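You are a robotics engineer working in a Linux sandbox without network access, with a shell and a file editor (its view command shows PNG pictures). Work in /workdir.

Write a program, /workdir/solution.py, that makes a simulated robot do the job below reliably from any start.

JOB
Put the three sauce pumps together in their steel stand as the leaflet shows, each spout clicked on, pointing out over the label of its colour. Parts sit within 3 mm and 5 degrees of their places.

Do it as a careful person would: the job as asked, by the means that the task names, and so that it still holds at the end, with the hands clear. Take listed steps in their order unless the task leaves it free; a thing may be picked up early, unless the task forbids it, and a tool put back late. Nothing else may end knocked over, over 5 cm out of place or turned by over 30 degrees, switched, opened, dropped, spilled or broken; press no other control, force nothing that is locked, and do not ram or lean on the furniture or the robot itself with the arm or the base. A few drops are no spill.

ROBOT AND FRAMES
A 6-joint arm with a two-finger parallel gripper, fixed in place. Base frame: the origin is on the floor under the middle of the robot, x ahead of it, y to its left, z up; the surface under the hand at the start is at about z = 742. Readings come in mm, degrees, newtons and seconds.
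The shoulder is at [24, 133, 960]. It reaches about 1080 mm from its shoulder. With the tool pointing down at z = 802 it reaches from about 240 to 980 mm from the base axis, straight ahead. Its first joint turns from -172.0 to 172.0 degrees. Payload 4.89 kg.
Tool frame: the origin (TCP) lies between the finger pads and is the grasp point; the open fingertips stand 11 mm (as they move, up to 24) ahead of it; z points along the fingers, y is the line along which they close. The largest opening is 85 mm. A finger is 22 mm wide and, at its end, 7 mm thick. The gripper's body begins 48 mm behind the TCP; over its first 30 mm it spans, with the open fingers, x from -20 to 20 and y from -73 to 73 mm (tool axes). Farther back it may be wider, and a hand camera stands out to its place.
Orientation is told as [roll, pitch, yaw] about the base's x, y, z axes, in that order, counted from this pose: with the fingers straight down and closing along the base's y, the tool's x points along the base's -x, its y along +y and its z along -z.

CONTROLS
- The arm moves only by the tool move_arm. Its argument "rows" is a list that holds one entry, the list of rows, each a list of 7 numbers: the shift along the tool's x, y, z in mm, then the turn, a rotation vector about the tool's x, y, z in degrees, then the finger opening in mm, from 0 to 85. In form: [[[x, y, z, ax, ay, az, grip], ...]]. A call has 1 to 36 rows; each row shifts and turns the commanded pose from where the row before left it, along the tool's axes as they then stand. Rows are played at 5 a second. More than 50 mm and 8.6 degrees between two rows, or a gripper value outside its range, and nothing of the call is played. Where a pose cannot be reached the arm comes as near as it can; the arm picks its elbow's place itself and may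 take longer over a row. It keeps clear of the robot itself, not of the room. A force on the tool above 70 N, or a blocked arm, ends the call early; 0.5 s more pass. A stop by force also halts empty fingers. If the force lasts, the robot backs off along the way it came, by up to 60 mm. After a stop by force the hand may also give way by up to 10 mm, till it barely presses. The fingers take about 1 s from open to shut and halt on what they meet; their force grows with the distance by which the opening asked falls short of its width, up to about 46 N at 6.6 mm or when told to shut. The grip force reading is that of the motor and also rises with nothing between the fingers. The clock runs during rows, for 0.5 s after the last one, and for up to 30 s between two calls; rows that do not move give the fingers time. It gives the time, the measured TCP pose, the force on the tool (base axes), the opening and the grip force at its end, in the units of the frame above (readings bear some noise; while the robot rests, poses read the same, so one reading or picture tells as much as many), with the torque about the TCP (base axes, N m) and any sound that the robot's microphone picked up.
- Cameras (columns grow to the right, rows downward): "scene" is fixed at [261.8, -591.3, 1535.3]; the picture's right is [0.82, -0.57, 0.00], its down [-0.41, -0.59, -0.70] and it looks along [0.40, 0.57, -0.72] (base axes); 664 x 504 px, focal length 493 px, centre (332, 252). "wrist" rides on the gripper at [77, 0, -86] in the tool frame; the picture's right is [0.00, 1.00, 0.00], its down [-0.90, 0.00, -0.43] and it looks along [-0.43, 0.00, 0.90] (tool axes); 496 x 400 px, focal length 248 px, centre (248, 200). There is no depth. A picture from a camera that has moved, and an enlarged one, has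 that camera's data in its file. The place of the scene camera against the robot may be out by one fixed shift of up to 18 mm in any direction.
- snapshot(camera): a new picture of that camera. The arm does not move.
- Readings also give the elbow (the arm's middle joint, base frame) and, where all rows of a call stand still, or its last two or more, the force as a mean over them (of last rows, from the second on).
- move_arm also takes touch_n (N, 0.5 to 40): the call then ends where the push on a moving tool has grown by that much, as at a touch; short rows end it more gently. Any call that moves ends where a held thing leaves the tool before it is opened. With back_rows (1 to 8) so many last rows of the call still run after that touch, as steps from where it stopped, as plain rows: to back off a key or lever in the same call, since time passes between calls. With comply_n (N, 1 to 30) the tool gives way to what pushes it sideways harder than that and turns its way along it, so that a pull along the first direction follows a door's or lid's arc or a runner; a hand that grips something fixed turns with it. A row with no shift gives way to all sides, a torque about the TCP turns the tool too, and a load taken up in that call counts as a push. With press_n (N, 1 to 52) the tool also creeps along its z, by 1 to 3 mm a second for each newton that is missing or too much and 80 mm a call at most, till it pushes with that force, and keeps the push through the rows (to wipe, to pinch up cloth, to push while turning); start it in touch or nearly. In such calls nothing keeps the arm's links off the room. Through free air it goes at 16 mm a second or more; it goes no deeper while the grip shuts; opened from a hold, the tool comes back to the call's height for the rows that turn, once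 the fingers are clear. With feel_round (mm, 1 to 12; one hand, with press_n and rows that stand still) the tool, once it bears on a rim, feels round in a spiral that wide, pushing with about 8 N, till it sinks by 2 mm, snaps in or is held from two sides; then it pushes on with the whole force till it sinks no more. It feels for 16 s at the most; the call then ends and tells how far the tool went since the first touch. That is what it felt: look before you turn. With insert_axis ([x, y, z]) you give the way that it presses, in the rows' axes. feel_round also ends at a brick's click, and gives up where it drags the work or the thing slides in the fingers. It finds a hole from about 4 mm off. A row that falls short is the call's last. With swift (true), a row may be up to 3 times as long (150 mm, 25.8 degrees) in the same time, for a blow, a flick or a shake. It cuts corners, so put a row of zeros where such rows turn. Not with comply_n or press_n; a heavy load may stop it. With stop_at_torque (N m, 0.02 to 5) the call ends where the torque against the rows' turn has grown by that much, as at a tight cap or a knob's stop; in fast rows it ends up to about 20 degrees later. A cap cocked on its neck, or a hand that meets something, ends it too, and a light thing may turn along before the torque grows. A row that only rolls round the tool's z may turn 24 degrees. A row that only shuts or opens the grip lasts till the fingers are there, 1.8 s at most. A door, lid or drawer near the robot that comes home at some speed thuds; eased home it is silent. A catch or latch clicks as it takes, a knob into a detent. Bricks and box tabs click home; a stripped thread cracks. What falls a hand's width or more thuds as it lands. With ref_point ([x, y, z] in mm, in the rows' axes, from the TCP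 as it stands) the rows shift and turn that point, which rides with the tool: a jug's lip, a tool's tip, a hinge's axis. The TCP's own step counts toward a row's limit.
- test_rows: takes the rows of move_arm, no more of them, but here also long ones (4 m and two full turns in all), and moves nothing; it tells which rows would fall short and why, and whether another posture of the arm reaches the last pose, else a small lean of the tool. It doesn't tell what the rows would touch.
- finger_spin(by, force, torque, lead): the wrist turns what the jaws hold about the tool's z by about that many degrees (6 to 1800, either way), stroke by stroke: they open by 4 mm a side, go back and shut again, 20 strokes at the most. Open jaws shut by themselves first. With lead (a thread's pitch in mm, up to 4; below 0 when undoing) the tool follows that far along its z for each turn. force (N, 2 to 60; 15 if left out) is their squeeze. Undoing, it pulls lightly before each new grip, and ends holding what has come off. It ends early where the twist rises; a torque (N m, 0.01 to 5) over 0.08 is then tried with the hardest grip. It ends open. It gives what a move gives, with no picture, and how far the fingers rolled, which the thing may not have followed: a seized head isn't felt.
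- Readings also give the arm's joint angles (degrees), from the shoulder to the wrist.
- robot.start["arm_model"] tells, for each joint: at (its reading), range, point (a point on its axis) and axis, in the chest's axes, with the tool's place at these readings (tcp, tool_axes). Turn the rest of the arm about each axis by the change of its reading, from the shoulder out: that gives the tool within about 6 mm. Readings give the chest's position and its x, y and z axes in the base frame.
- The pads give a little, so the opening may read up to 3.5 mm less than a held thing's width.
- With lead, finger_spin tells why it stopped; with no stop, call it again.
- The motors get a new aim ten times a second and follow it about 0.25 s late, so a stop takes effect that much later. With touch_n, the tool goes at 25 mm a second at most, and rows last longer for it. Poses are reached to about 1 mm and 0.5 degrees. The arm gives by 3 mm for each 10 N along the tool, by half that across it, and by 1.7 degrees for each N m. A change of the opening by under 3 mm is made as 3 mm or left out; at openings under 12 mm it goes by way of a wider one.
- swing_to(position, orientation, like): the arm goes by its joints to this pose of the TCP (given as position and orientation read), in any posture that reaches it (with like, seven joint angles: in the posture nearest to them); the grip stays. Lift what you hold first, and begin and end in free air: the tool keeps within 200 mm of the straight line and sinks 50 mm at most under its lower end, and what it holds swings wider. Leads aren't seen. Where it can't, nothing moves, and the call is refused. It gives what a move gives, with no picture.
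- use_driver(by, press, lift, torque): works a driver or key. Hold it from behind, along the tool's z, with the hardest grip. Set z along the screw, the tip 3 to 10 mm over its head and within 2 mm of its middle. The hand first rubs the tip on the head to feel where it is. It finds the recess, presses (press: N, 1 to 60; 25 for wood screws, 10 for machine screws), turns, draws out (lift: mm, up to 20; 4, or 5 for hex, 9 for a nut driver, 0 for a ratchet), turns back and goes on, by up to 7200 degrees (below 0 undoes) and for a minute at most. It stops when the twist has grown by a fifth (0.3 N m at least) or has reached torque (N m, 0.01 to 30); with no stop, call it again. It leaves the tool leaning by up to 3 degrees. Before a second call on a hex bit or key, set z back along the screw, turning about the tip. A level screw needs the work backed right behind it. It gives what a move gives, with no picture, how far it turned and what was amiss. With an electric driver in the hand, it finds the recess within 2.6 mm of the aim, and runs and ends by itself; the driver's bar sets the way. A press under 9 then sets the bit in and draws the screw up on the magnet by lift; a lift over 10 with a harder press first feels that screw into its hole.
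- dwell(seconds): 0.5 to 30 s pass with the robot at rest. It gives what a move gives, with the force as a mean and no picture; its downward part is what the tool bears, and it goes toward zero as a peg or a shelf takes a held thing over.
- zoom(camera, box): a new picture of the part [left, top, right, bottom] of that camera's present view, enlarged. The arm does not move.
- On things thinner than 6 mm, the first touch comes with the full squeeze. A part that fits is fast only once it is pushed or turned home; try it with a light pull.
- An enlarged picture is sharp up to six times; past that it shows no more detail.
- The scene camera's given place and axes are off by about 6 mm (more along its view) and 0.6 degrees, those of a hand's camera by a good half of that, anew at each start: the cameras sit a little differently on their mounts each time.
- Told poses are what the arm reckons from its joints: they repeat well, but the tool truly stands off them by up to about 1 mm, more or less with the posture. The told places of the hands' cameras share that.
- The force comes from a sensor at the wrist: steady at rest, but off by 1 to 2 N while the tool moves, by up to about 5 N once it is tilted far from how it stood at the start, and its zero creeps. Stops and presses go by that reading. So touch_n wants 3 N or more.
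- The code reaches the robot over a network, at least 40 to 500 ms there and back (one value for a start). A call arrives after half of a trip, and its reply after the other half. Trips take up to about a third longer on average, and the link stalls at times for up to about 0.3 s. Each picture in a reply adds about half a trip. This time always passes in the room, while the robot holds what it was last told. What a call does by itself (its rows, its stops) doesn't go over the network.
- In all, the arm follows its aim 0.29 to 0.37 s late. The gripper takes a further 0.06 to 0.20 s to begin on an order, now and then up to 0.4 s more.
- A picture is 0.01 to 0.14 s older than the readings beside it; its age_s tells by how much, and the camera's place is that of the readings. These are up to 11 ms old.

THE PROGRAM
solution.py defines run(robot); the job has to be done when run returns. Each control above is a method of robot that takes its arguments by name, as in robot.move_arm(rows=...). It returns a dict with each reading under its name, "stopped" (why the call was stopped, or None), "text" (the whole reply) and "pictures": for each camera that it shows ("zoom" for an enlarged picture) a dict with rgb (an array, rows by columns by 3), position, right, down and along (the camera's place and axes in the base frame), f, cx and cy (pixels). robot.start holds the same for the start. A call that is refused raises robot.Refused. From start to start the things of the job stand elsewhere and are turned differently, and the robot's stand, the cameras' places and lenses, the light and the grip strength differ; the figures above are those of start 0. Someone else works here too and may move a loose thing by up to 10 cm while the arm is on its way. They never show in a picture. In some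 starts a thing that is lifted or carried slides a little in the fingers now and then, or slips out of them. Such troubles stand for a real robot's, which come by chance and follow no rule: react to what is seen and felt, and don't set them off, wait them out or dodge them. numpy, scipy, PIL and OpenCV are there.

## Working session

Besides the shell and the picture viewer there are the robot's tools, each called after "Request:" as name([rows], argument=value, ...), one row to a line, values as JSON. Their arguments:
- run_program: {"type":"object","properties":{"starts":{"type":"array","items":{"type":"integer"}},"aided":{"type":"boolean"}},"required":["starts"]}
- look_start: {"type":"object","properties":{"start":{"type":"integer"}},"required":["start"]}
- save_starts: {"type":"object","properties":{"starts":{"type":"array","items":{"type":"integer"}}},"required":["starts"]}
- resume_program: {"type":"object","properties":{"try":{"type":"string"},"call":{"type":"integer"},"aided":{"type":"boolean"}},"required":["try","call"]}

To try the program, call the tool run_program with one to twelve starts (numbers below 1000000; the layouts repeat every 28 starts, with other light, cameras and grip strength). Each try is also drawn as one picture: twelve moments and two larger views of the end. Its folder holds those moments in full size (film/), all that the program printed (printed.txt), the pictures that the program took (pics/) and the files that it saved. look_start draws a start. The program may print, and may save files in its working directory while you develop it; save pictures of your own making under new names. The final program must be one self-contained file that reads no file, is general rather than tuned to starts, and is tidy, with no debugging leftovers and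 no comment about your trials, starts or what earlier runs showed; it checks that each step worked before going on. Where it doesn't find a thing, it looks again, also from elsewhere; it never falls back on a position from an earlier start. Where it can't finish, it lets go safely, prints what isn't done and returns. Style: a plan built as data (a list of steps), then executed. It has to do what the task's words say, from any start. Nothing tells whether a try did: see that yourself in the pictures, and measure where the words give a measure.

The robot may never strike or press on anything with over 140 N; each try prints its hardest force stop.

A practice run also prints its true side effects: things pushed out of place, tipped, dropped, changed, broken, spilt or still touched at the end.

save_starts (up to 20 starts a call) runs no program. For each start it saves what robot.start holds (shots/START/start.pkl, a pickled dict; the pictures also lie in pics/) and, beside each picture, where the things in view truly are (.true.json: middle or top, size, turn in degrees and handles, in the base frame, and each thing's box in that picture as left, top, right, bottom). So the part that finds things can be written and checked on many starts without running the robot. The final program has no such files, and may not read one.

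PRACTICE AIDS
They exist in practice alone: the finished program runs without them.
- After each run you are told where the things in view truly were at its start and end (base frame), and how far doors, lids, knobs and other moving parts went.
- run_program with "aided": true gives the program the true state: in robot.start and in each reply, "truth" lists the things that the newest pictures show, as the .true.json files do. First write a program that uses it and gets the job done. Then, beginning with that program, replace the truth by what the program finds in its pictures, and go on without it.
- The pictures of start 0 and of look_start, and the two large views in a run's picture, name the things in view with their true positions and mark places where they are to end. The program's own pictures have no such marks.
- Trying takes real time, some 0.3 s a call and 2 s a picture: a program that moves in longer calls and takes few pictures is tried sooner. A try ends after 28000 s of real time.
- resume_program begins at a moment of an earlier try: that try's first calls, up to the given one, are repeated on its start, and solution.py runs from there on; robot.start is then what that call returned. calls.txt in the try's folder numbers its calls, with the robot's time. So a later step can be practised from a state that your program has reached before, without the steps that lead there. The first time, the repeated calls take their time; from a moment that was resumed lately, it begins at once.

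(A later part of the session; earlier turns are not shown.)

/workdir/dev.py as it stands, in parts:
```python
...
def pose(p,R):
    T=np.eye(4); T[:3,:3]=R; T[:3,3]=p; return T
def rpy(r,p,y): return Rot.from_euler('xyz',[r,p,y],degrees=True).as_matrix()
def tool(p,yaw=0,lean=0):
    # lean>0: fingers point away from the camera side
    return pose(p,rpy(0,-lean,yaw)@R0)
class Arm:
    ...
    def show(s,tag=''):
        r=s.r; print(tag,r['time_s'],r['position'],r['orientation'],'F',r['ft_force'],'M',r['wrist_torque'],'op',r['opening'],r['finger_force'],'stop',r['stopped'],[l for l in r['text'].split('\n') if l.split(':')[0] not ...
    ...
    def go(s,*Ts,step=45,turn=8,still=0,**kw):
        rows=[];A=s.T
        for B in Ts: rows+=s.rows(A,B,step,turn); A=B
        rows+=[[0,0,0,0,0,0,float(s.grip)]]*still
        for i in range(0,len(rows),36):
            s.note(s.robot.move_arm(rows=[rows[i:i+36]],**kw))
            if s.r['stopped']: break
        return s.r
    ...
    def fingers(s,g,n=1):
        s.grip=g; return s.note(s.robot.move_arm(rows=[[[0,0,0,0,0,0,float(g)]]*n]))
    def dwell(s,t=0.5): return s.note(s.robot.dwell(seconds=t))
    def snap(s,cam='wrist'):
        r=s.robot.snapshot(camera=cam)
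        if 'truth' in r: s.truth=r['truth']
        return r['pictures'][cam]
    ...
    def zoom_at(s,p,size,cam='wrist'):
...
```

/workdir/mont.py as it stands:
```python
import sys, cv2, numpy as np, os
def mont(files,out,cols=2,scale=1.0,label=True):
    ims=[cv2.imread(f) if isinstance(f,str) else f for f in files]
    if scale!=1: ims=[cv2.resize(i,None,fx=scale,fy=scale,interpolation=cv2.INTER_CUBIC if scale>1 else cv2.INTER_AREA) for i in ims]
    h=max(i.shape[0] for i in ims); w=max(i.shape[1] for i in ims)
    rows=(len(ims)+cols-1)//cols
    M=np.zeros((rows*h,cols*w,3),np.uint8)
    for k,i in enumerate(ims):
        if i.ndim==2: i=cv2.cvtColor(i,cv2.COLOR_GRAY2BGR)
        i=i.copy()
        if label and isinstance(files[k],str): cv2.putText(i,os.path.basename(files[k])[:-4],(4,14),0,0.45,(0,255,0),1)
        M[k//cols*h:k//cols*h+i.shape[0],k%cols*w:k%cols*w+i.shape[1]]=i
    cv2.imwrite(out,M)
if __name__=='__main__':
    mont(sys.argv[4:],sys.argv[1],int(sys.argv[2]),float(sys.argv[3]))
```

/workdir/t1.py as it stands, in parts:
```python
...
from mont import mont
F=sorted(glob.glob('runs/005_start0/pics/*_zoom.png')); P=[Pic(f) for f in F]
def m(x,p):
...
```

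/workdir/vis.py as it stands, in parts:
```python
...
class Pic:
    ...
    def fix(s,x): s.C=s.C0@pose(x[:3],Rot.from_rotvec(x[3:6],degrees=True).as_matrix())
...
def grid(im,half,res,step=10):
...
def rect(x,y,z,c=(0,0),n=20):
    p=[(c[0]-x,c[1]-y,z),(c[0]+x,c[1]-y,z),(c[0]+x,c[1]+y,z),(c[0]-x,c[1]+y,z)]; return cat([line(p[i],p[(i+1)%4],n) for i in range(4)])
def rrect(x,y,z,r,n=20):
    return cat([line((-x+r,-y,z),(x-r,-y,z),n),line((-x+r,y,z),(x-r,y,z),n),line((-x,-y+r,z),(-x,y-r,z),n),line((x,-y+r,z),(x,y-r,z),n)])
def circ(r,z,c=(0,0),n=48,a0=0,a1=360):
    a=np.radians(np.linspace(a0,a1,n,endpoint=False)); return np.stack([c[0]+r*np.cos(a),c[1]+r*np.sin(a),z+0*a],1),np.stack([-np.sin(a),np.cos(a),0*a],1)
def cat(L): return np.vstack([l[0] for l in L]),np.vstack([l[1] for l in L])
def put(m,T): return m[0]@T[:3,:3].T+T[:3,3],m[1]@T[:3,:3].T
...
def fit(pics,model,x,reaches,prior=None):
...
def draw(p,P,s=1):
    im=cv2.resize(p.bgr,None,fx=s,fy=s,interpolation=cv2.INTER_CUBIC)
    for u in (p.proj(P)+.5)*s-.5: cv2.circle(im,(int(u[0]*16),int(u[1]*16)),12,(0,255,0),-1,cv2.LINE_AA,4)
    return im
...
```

View /workdir/tmp/a.png

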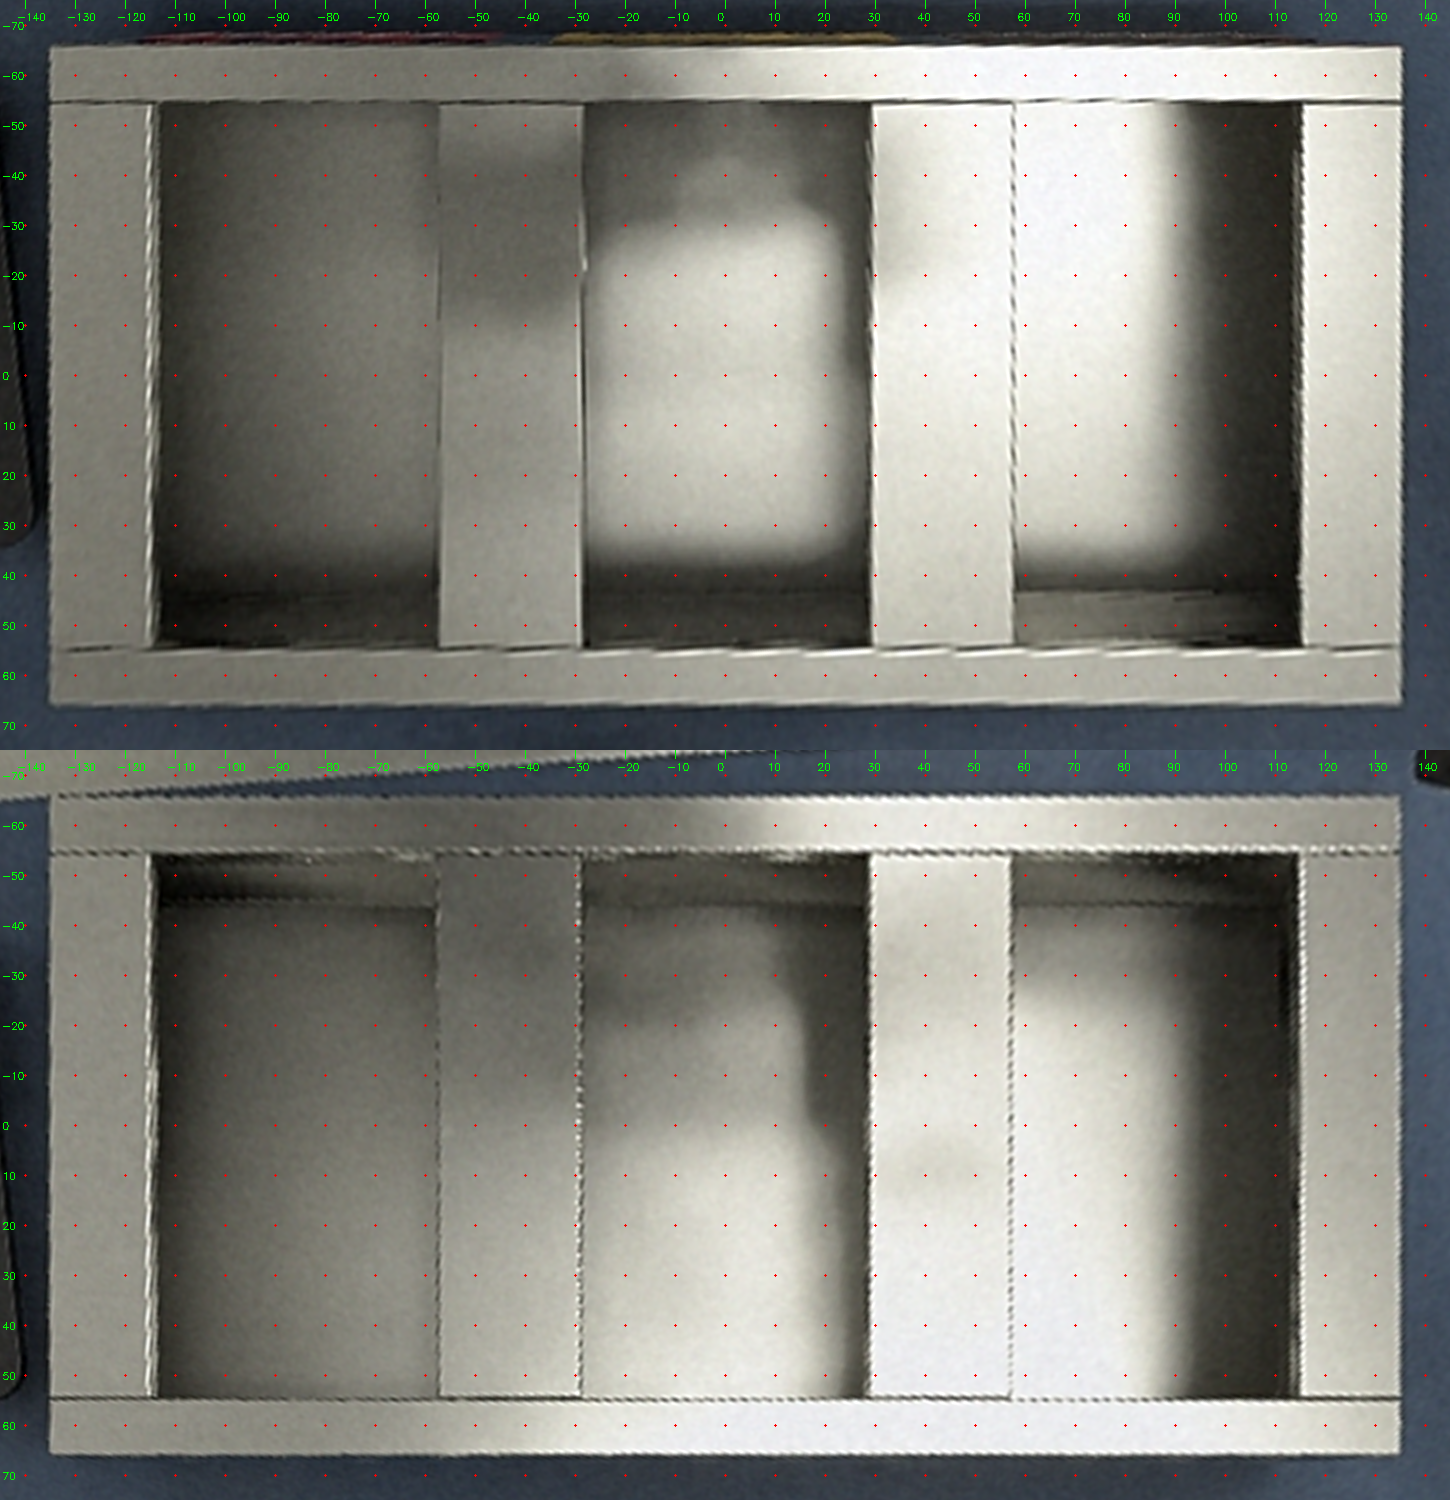

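```bash
cd /workdir; cat > solution.py <<'EOF'
import sys; sys.path.insert(0,'/workdir')
from dev import *
def run(robot):
    a=Arm(robot)
    def present(p,yaw,z,op,shut,size,dz,side=(0,90)):
        a.go(tool([*p,1000],yaw)); a.fingers(op); a.go(tool([*p,z+30],yaw)); a.go(tool([*p,z],yaw),step=10); a.show('down')
        a.fingers(shut); a.dwell(); a.show('grip'); a.snap(); a.go(tool([*p,z+30],yaw),step=10); a.go(tool([*p,1000],yaw)); a.dwell(); a.show('up'); a.snap()
        a.zoom_at(a.T[:3,3]+[0,0,-dz],size)
        for s in side:
            # tool z across the line of sight
            al=np.array([0.395,0.5741,-0.7172]); dn=np.array([-0.4065,-0.5909,-0.6968]); rt=np.cross(dn,al)
            R=np.array([-al,np.cross(dn,-al),dn]).T; R=Rot.from_matrix(R).as_matrix()@rpy(0,0,s)
            c=np.array([261.8,-591.3,1535.3])+al*520
            a.go(pose(c-dn*dz,R)); a.dwell(); a.show('shown'); a.zoom_at(c,size,'scene')
        a.go(tool([*p,1000],yaw)); a.go(tool([*p,z+20],yaw)); a.go(tool([*p,z-5],yaw),step=3,touch_n=4); a.show('set'); a.fingers(op); a.go(tool([*p,1000],yaw))
    present([689,261],42,831+2,75,54,130,50)
    u=rpy(0,0,-85)@np.array([0,-25,0])
    present([461+u[0],306+u[1]],5,768+10,55,30,110,20)
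    present([741,-48],0,850+8,55,30,130,55,(0,))
    present([613,-276],0,851-22,45,20,130,35,(0,))
    u=rpy(0,0,-121)@np.array([0,22.5,0])
    present([402+u[0],32+u[1]],-31,768+5,55,26,90,15)
EOF
```

```text
(no output)
```

Request:
run_program(starts=[0], aided=true)

```text
start 0: the program ran to its end; ended at 162 s after 109 calls; force stops 0; side effects: none; picture: runs/006_start0/film.png
truly, at the start (base frame, mm): sauce pump stand middle [559.0, 18.0, 766.0], turned -86.0 degrees; sauce pot middle [713.0, 74.0, 786.0], turned 150.0 degrees; pump lid middle [545.0, 210.0, 755.0], turned -92.0 degrees; pump barrel middle [856.0, -281.0, 794.0], turned 102.0 degrees; pump plunger middle [613.0, -276.0, 798.0], turned -90.0 degrees; sauce pot middle [689.0, 261.0, 786.0], turned 132.0 degrees; pump lid middle [461.0, 306.0, 755.0], turned -85.0 degrees; pump barrel middle [741.0, -48.0, 796.0], turned 132.0 degrees; pump plunger middle [675.0, -276.0, 798.0], turned -90.0 degrees; sauce pot middle [694.0, 452.0, 786.0], turned -100.0 degrees; pump lid middle [521.0, 464.0, 755.0], turned -18.0 degrees; pump barrel middle [816.0, -362.0, 794.0], turned -49.0 degrees; pump plunger middle [737.0, -276.0, 798.0], turned -90.0 degrees; red spout middle [428.0, -130.0, 754.0], turned -146.0 degrees; yellow spout middle [381.0, -271.0, 754.0], turned -104.0 degrees; brown spout middle [402.0, 32.0, 754.0], turned -121.0 degrees
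truly, at the end (base frame, mm): sauce pump stand middle [559.0, 18.0, 766.0], turned -86.0 degrees; sauce pot middle [713.0, 74.0, 786.0], turned 150.0 degrees; pump lid middle [545.0, 210.0, 755.0], turned -92.0 degrees; pump barrel middle [856.0, -281.0, 794.0], turned 102.0 degrees; pump plunger middle [612.0, -277.0, 798.0], turned -90.0 degrees; sauce pot middle [689.0, 262.0, 786.0], turned 131.0 degrees; pump lid middle [461.0, 306.0, 755.0], turned -86.0 degrees; pump barrel middle [743.0, -47.0, 796.0], turned 133.0 degrees; pump plunger middle [675.0, -276.0, 798.0], turned -90.0 degrees; sauce pot middle [694.0, 452.0, 786.0], turned -100.0 degrees; pump lid middle [521.0, 464.0, 755.0], turned -18.0 degrees; pump barrel middle [816.0, -362.0, 794.0], turned -49.0 degrees; pump plunger middle [737.0, -276.0, 798.0], turned -90.0 degrees; red spout middle [428.0, -130.0, 754.0], turned -146.0 degrees; yellow spout middle [381.0, -271.0, 754.0], turned -104.0 degrees; brown spout middle [402.0, 32.0, 754.0], turned -121.0 degrees
0.2, -0.1] F [0.5, 0.0, 0.7] M [0.01, 0.09, -0.01] op 34.8 26.4 stop stopped in row 9: the force on the tool changed by as much as was asked; the commanded pose now lies on the row's line, as far along as the tool got ["stopped in row 9: the force on the tool changed by as much as was asked; the commanded pose now lies on the row's line, as far along as the tool got"]
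down 106.3 [613.1, -276.1, 829.2] [0.3, -0.2, 0.3] F [0.7, 0.0, 0.2] M [-0.02, 0.09, 0.02] op 45.1 0.1 stop None []
grip 109.7 [613.1, -276.0, 829.2] [0.3, -0.2, 0.3] F [0.4, 0.2, 0.3] M [-0.06, 0.03, 0.02] op 25.9 26.5 stop None ['mean force: [0.53, 0.08, 0.23]']
up 113.9 [612.9, -275.6, 1000.6] [-0.1, 0.1, -0.2] F [0.2, 0.1, -0.6] M [-0.05, 0.01, -0.02] op 25.9 26.8 stop None ['mean force: [0.22, 0.22, -0.82]']
shown 117.9 [480.4, -273.2, 1186.0] [-0.4, 45.6, 55.3] F [0.1, 0.2, -0.9] M [-0.08, -0.03, 0.02] op 25.9 26.7 stop None ['mean force: [-0.02, 0.27, -0.92]']
set 124.7 [612.7, -276.0, 829.3] [-0.2, 0.1, 0.0] F [0.3, 0.0, 1.0] M [0.01, -0.03, 0.0] op 25.9 26.8 stop stopped in row 9: the force on the tool changed by as much as was asked; the commanded pose now lies on the row's line, as far along as the tool got ["stopped in row 9: the force on the tool changed by as much as was asked; the commanded pose now lies on the row's line, as far along as the tool got"]
down 134.6 [421.7, 19.8, 773.1] [0.2, -0.2, -31.0] F [-0.1, 0.3, 0.6] M [-0.04, -0.03, 0.01] op 55.6 0.0 stop None []
grip 137.9 [421.6, 20.0, 773.1] [-0.1, -0.2, -31.0] F [-0.3, 0.2, 1.1] M [-0.01, -0.03, 0.02] op 32.1 26.8 stop None ['mean force: [-0.22, 0.2, 1.04]']
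up 142.4 [420.1, 21.0, 1000.0] [0.1, -0.1, -31.0] F [0.0, 0.0, -0.2] M [-0.01, -0.02, -0.01] op 32.1 26.8 stop None ['mean force: [0.22, 0.0, -0.3]']
shown 146.9 [473.0, -283.6, 1173.4] [-0.4, 45.8, 55.0] F [-0.6, 0.4, -0.3] M [-0.07, -0.09, 0.09] op 32.1 27.0 stop None ['mean force: [-0.48, 0.48, -0.45]']
shown 151.4 [472.7, -283.5, 1173.2] [-45.8, 0.2, -34.3] F [-0.6, 0.6, -0.9] M [-0.11, -0.08, 0.12] op 32.1 27.3 stop None ['mean force: [-0.69, 0.46, -0.57]']
set 158.2 [421.7, 19.7, 772.9] [-0.1, 0.1, -31.1] F [0.4, 0.0, 1.0] M [0.02, 0.0, -0.01] op 32.1 27.0 stop stopped in row 9: the force on the tool changed by as much as was asked; the commanded pose now lies on the row's line, as far along as the tool got ["stopped in row 9: the force on the tool changed by as much as was asked; the commanded pose now lies on the row's line, as far along as the tool got"]
```

```bash
cd /workdir; cut -c1-150 runs/006_start0/printed.txt | head -18; ls runs/006_start0/pics/*.png | xargs -n1 basename | tr '\n' ' '; python3 - <<'EOF'
from vis import *
from mont import mont
F=sorted(glob.glob('runs/006_start0/pics/*_zoom.png'))
S=[f for f in F if cv2.imread(f).shape[1]==664]; W=[f for f in F if f not in S]
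mont(S,'tmp/a.png',3); mont(W+sorted(glob.glob('runs/006_start0/pics/*_wrist.png'))[2::2],'tmp/b.png',5,0.8)
EOF
```

```text
down 6.6 [688.6, 260.4, 832.5] [0.1, -0.2, 41.9] F [-0.6, 0.3, 0.9] M [-0.07, -0.09, -0.01] op 75.3 0.0 stop None []
grip 10.0 [688.5, 260.3, 832.5] [0.0, 0.1, 42.3] F [0.0, 0.5, 0.4] M [-0.08, -0.03, -0.02] op 58.1 17.9 stop None ['mean force: [-0.39, 0.48, 0.59]']
up 14.6 [688.6, 260.8, 1000.4] [-0.1, -0.1, 42.3] F [0.4, 0.3, -1.1] M [-0.03, 0.04, -0.03] op 58.1 17.3 stop None ['mean force: [0.36, 0.27, -1.24]']
shown 19.6 [485.4, -262.0, 1195.8] [0.0, 45.6, 55.0] F [-0.3, 0.1, -1.8] M [-0.09, -0.04, 0.04] op 58.1 16.6 stop None ['mean force: [-0.43, 0.19, -1.
shown 24.0 [487.3, -264.1, 1196.9] [-45.8, 0.2, -34.1] F [-0.7, 0.0, -1.4] M [-0.04, -0.13, 0.1] op 58.1 17.3 stop None ['mean force: [-0.76, 0.04, -1
set 32.2 [688.9, 261.1, 832.3] [-0.1, 0.1, 42.0] F [0.0, 0.5, 0.9] M [-0.05, -0.01, 0.01] op 57.5 17.3 stop stopped in row 9: the force on the tool ch
down 41.9 [436.5, 303.6, 777.5] [0.2, -0.1, 4.7] F [-0.1, 0.3, 0.4] M [-0.06, -0.03, 0.01] op 54.8 0.1 stop None []
grip 45.3 [436.5, 303.5, 777.6] [0.2, -0.1, 4.7] F [-0.1, 0.1, 0.7] M [-0.03, -0.04, 0.02] op 38.1 44.9 stop None ['mean force: [0.01, 0.15, 0.52]']
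up 49.9 [435.8, 304.2, 1000.2] [0.0, -0.3, 4.7] F [-0.2, -0.6, -1.0] M [0.1, -0.03, -0.04] op 38.1 45.5 stop None ['mean force: [-0.34, -0.49, -0.81]'
shown 55.0 [477.0, -280.9, 1177.6] [-0.1, 45.9, 55.4] F [-0.6, 0.4, -1.5] M [-0.17, -0.06, 0.1] op 38.1 45.3 stop None ['mean force: [-0.52, 0.4, -1.4
shown 59.5 [475.7, -280.6, 1176.2] [-46.0, 0.3, -34.5] F [0.2, 0.2, -1.4] M [-0.09, 0.01, 0.02] op 38.1 44.5 stop None ['mean force: [0.23, 0.38, -1.4
set 67.5 [437.0, 303.8, 777.7] [-0.2, 0.1, 4.7] F [0.3, 0.0, 0.2] M [0.04, 0.0, 0.0] op 38.1 44.9 stop stopped in row 9: the force on the tool changed
down 79.1 [741.6, -48.0, 858.4] [0.1, 0.0, 0.1] F [0.2, -0.4, 0.5] M [0.04, 0.02, -0.01] op 54.8 0.1 stop None []
grip 82.3 [741.5, -48.1, 858.4] [-0.3, 0.2, -0.3] F [0.5, -0.2, 0.2] M [0.04, 0.01, 0.0] op 35.1 27.3 stop None ['mean force: [0.39, -0.31, 0.21]']
up 86.3 [740.8, -48.0, 1000.6] [0.2, 0.0, 0.2] F [0.1, 0.1, -0.8] M [-0.04, -0.04, -0.01] op 35.1 26.9 stop None ['mean force: [0.07, 0.19, -0.92]']
shown 90.3 [489.5, -259.2, 1200.7] [-0.5, 46.1, 55.0] F [0.2, 0.3, -1.5] M [-0.09, -0.02, 0.03] op 34.8 27.0 stop None ['mean force: [0.24, 0.25, -1.5
set 97.0 [741.9, -47.9, 858.3] [0.2, -0.2, -0.1] F [0.5, 0.0, 0.7] M [0.01, 0.09, -0.01] op 34.8 26.4 stop stopped in row 9: the force on the tool cha
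down 106.3 [613.1, -276.1, 829.2] [0.3, -0.2, 0.3] F [0.7, 0.0, 0.2] M [-0.02, 0.09, 0.02] op 45.1 0.1 stop None []
000_scene.png 000_wrist.png 008_wrist.png 013_wrist.png 014_zoom.png 018_zoom.png 022_zoom.png 037_wrist.png 042_wrist.png 043_zoom.png 047_zoom.png 051_zoom.png 067_wrist.png 071_wrist.png 072_zoom.png 076_zoom.png 091_wrist.png 096_wrist.png 097_zoom.png 100_zoom.png 115_wrist.png 120_wrist.png 121_zoom.png 124_zoom.png 128_zoom.png 
```

View /workdir/tmp/a.png

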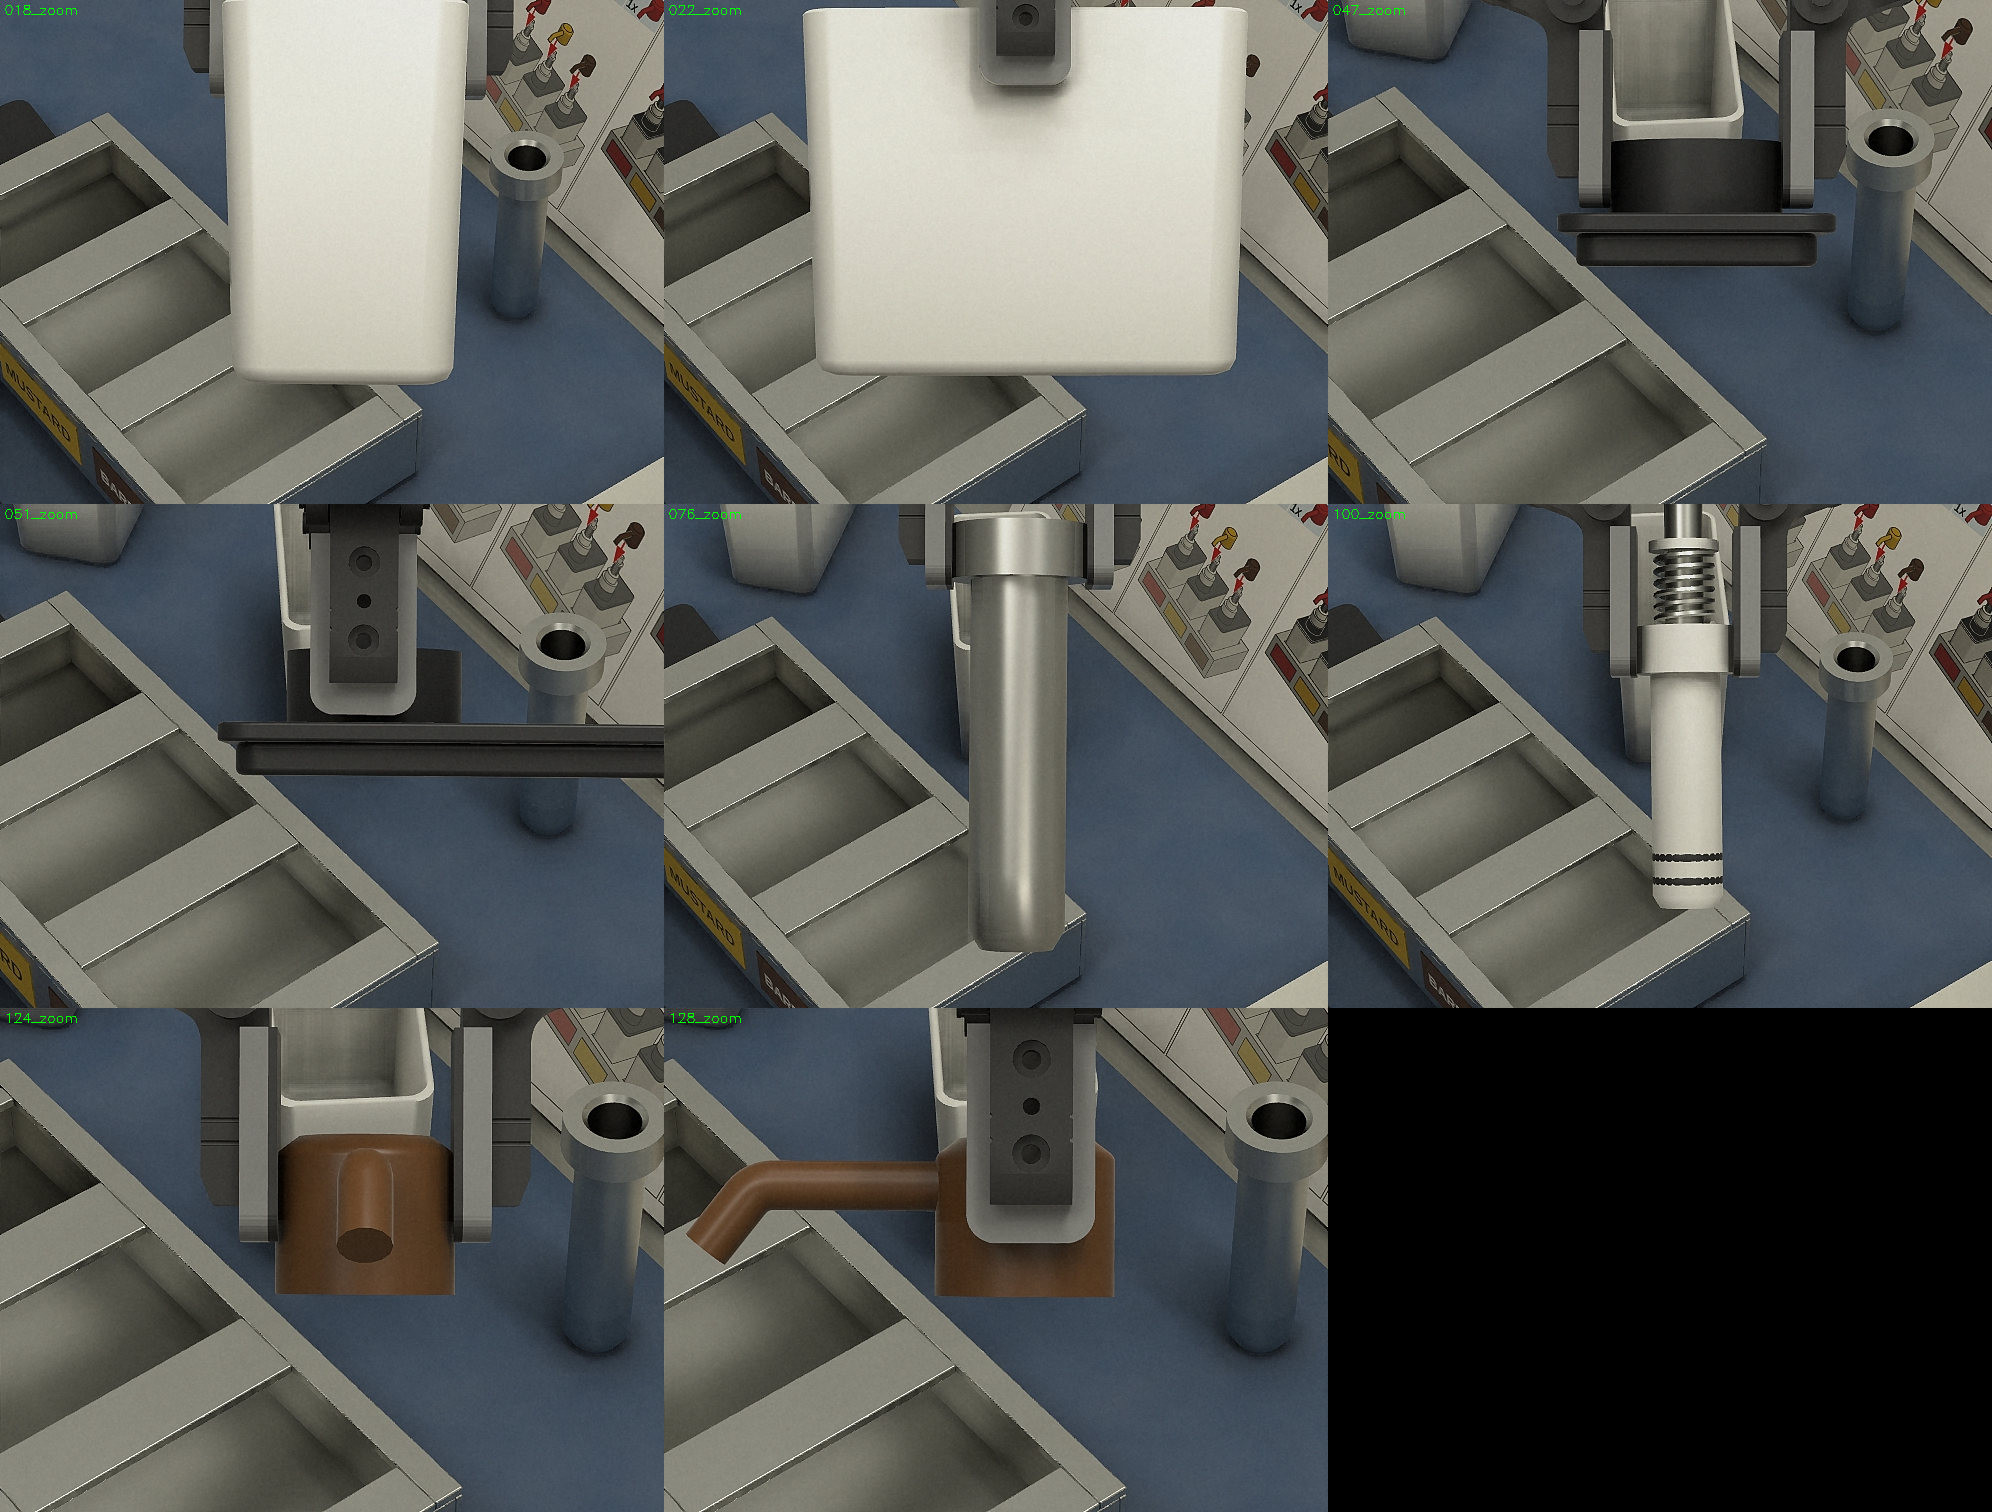

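View /workdir/tmp/b.png

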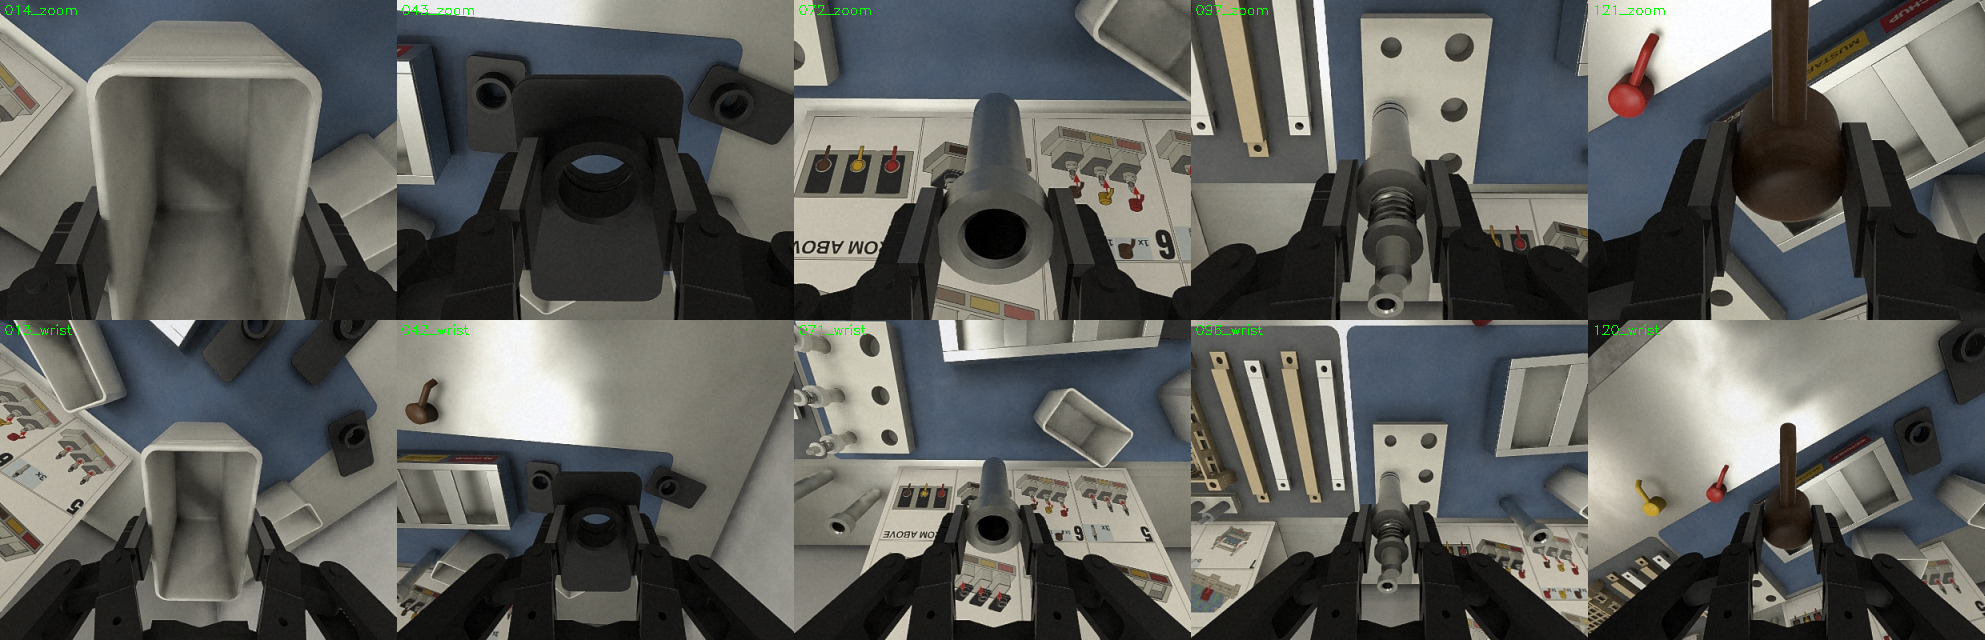

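```bash
cd /workdir; cat > t2.py <<'EOF'
from vis import *
from mont import mont
F=sorted(glob.glob('runs/005_start0/pics/*_zoom.png')); P=[Pic(f) for f in F]
def m(x,p):
    p.fix(x[:6]); return put(rect(x[10],x[11],0,n=30),pose([x[6],x[7],x[8]],rpy(0,0,x[9])))
x=fit(P[:8],m,[0]*6+[559,18,791,-86,135,66],[10,6,4,2,2],prior=lambda x:np.array([(x[8]-791.3)*100]))
print(x); cam=x[:6]
for p in P: p.fix(cam)
TT=lambda y:pose(y[:3],rpy(0,0,y[3]))
out=[]
def run(name,ps,mod,y,reaches=[10,6,3,2],prior=None):
    y=fit(ps,lambda y,p:put(mod(y),TT(y)),y,reaches,prior); print(name,y)
    for p in ps: out.append(draw(p,put(mod(y),TT(y))[0]))
    return y
run('pot',P[8:10],lambda y:cat([rrect(y[4],y[5],0,7),rrect(y[6],y[7],0,7)]),[689,261,831,132,29,55,26.3,52.3],[4,3,2])
y=run('lid',P[10:13],lambda y:cat([rrect(y[4],y[5],0,8)]),[461,306,752,-85,29,55],[5,3,2])
y0=y.copy()
run('collar',P[10:13],lambda y:cat([circ(y[4],0),circ(y[5],0),circ(y[6],y[7])]),[436,304,768,0,19,15,13,-2],[4,3,2])
print(rpy(0,0,-y0[3])@(np.array([436,304,768])-y0[:3]))
run('plunger',P[16:18],lambda y:cat([circ(y[4],0),circ(y[5],y[6]),circ(y[7],y[8]),circ(y[9],y[10])]),[613,-276,851,0,3.5,5,-1.5,9,-13,13,-34],[6,4,3,2])
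run('barrel',P[18:20],lambda y:cat([circ(y[4],0),circ(y[5],0),circ(y[6],y[7])]),[741,-48,850.3,0,18,11.5,9.5,-2],[8,4,3,2])
mont(out,'tmp/a.png',4)
F=sorted(glob.glob('runs/006_start0/pics/*_zoom.png'))
out=[]
for f in F:
    p=Pic(f)
    if p.bgr.shape[1]==664: print(f,p.f/520)
EOF
python3 t2.py
```

```text
med 0.099 inl 1.0 831
[ -0.86  -0.75  -2.62   0.38  -0.11  -0.33 558.78  17.9  791.3  -86.08 135.13  65.81]
med 0.221 inl 0.98 274
pot [689.43 259.96 831.22 131.66  29.07  54.71  26.41  52.3 ]
med 0.368 inl 0.71 217
lid [460.9  305.14 752.81 -85.44  28.85  54.64]
med nan inl nan 0
collar [ 436.71  303.44  767.45 -145.61  225.85  178.19  154.21   -1.72]
[ -0.85 -24.91  15.19]
med nan inl nan 0
plunger [ 613.13 -276.95  850.86   15.13   85.96  118.57   -0.38  214.6   -11.57  309.78  -33.08]
med nan inl nan 0
barrel [ 741.37  -48.41  850.81 -135.06  391.36  253.15  205.4    -3.53]
runs/006_start0/pics/018_zoom.png 3.855
runs/006_start0/pics/022_zoom.png 3.855
runs/006_start0/pics/047_zoom.png 4.563461538461539
runs/006_start0/pics/051_zoom.png 4.563461538461539
runs/006_start0/pics/076_zoom.png 3.855
runs/006_start0/pics/100_zoom.png 3.855
runs/006_start0/pics/124_zoom.png 5.558269230769231
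runs/006_start0/pics/128_zoom.png 5.558269230769231
numpy/_core/fromnumeric.py:3860: RuntimeWarning: Mean of empty slice.
  return _methods._mean(a, axis=axis, dtype=dtype,
numpy/_core/_methods.py:144: RuntimeWarning: invalid value encountered in scalar divide
  ret = ret.dtype.type(ret / rcount)
/workdir/vis.py:56: RuntimeWarning: Mean of empty slice.
  r=res(x); print('med',np.median(abs(r)).round(3),'inl',(abs(r)<1).mean().round(2),len(r))
```

View /workdir/tmp/a.png

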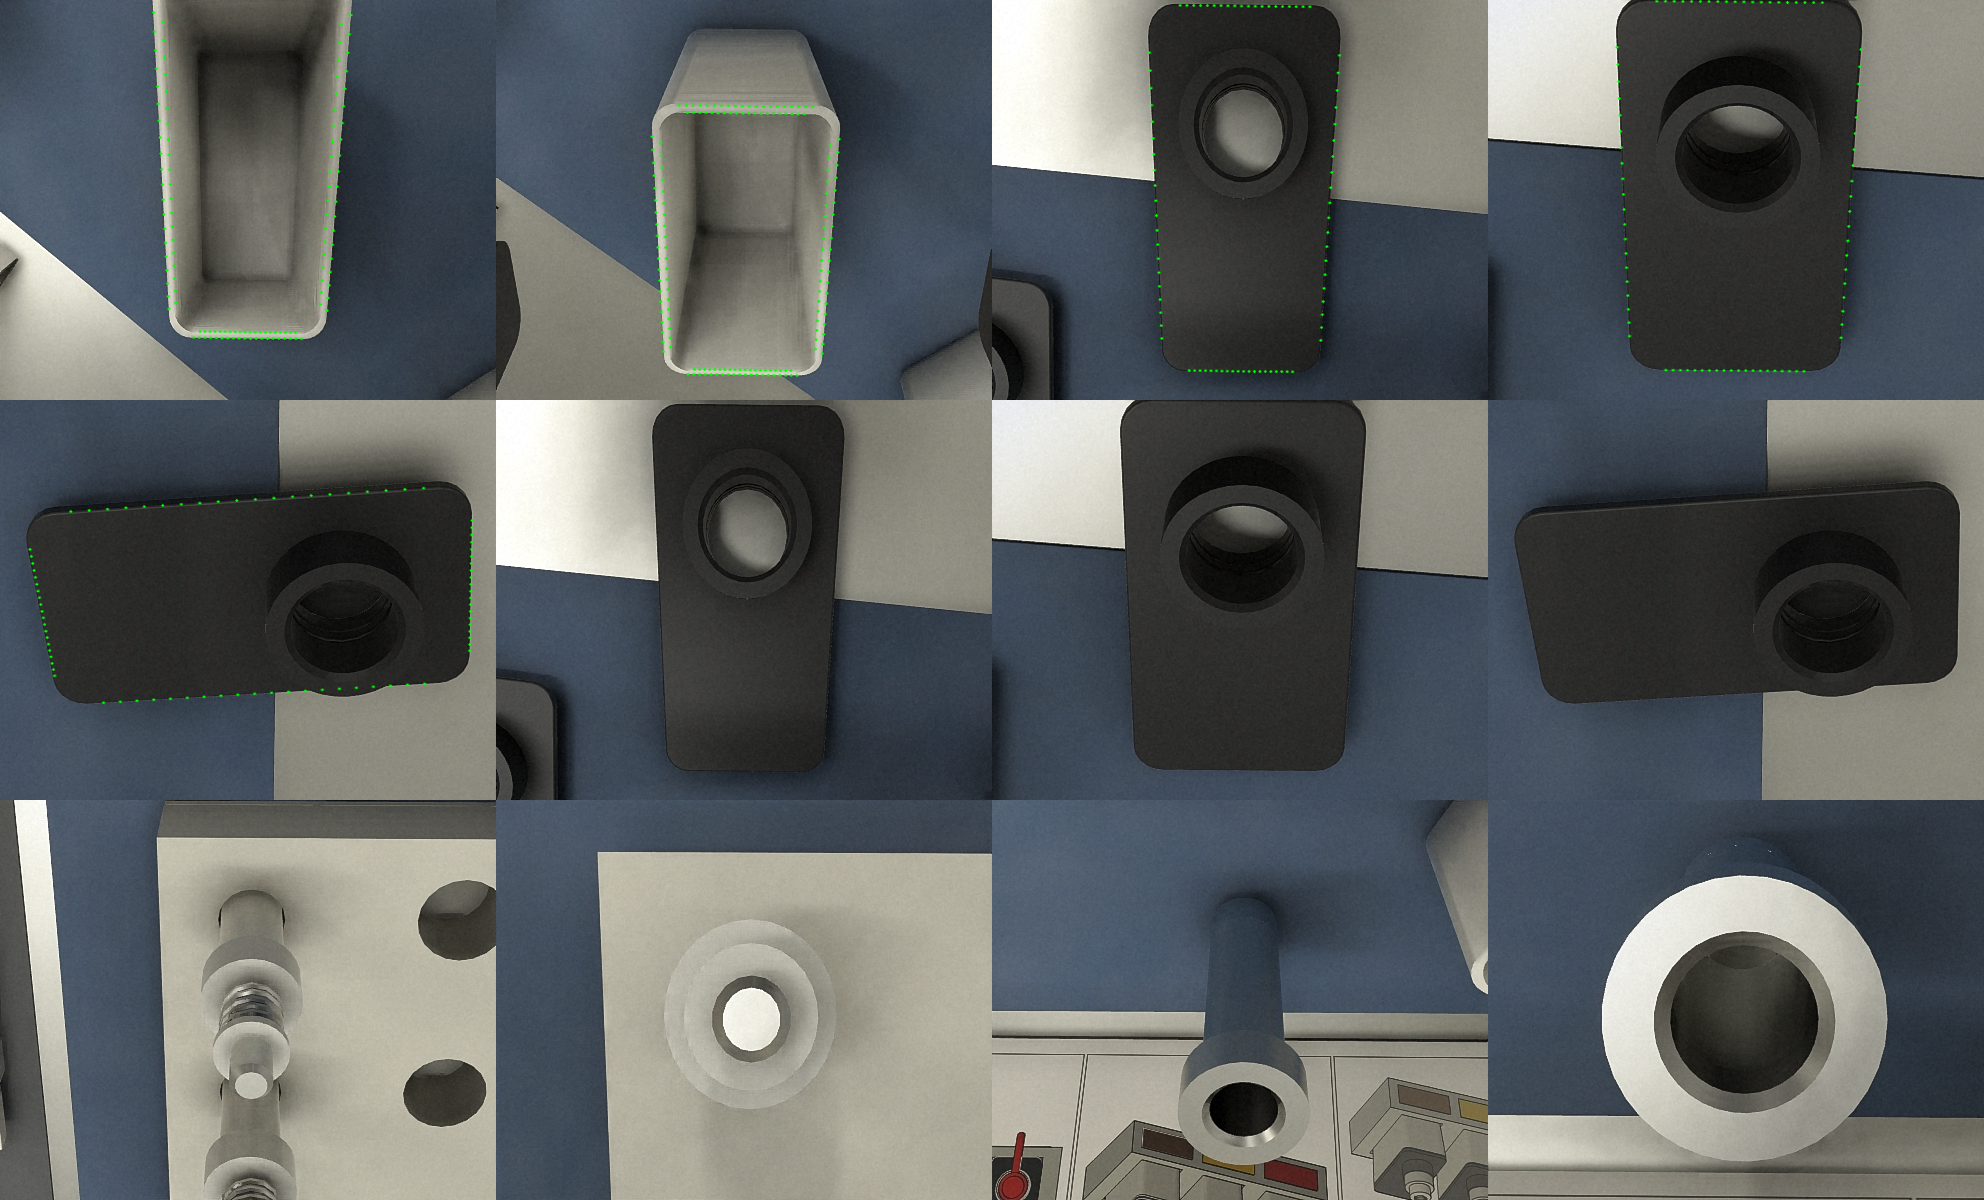

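```bash
cd /workdir; sed -i 's/^y0=y.copy()/y0=y.copy(); out.clear(); TT=lambda y:pose(y[:3],np.eye(3))/; s/circ(y\[6\],y\[7\])\]),\[436,304,768,0,19,15,13,-2\]/circ(y[6],y[7])]),[436.7,303.4,768,0,19,15,13,-2]/; s/\[613,-276,851,0,3.5,5,-1.5,9,-13,13,-34\]/[613.1,-276.9,851,0,3.6,5,-1.5,9,-13,13,-34]/; s/^F=sorted(glob.glob(.runs.006.*/F=[]/' t2.py; python3 t2.py; python3 - <<'EOF'
from vis import *
from mont import mont
o=[]
for n,box in [('100',(250,0,450,420)),('076',(250,0,450,460)),('047',(210,120,530,290)),('128',(0,100,470,310))]:
    p=Pic(f'runs/006_start0/pics/{n}_zoom.png'); s=p.f/520
    im=p.bgr[box[1]:box[3],box[0]:box[2]]; k=8/s
    im=cv2.resize(im,None,fx=k,fy=k,interpolation=cv2.INTER_CUBIC); h,w=im.shape[:2]
    if n in('047','128'): im=np.clip((im/255.)**.6*255,0,255).astype(np.uint8)
    o.append(grid(im,(w/16,h/16),1/8,5))
cv2.imwrite('tmp/b.png',np.hstack([np.pad(i,((0,960-i.shape[0]),(0,0),(0,0))) for i in [o[0],o[1],np.vstack([np.pad(i,((0,0),(0,700-i.shape[1]),(0,0))) for i in o[2:]])]]))
EOF
```

```text
med 0.099 inl 1.0 831
[ -0.86  -0.75  -2.62   0.38  -0.11  -0.33 558.78  17.9  791.3  -86.08 135.13  65.81]
med 0.221 inl 0.98 274
pot [689.43 259.96 831.22 131.66  29.07  54.71  26.41  52.3 ]
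med 0.368 inl 0.71 217
lid [460.9  305.14 752.81 -85.44  28.85  54.64]
med 0.904 inl 0.54 208
collar [4.37e+02 3.03e+02 7.67e+02 2.00e+14 1.91e+01 1.45e+01 1.34e+01 1.62e-01]
[ -0.85 -24.91  15.19]
med 0.211 inl 0.95 364
plunger [    612.98    -276.75     851.84 -661636.43       3.6        4.98      -1.73       9.03     -12.04      13.01     -34.13]
med 0.265 inl 0.83 284
barrel [     741.35      -48.78      850.78 -3929706.82       18.04       11.46        9.46       -2.15]
```

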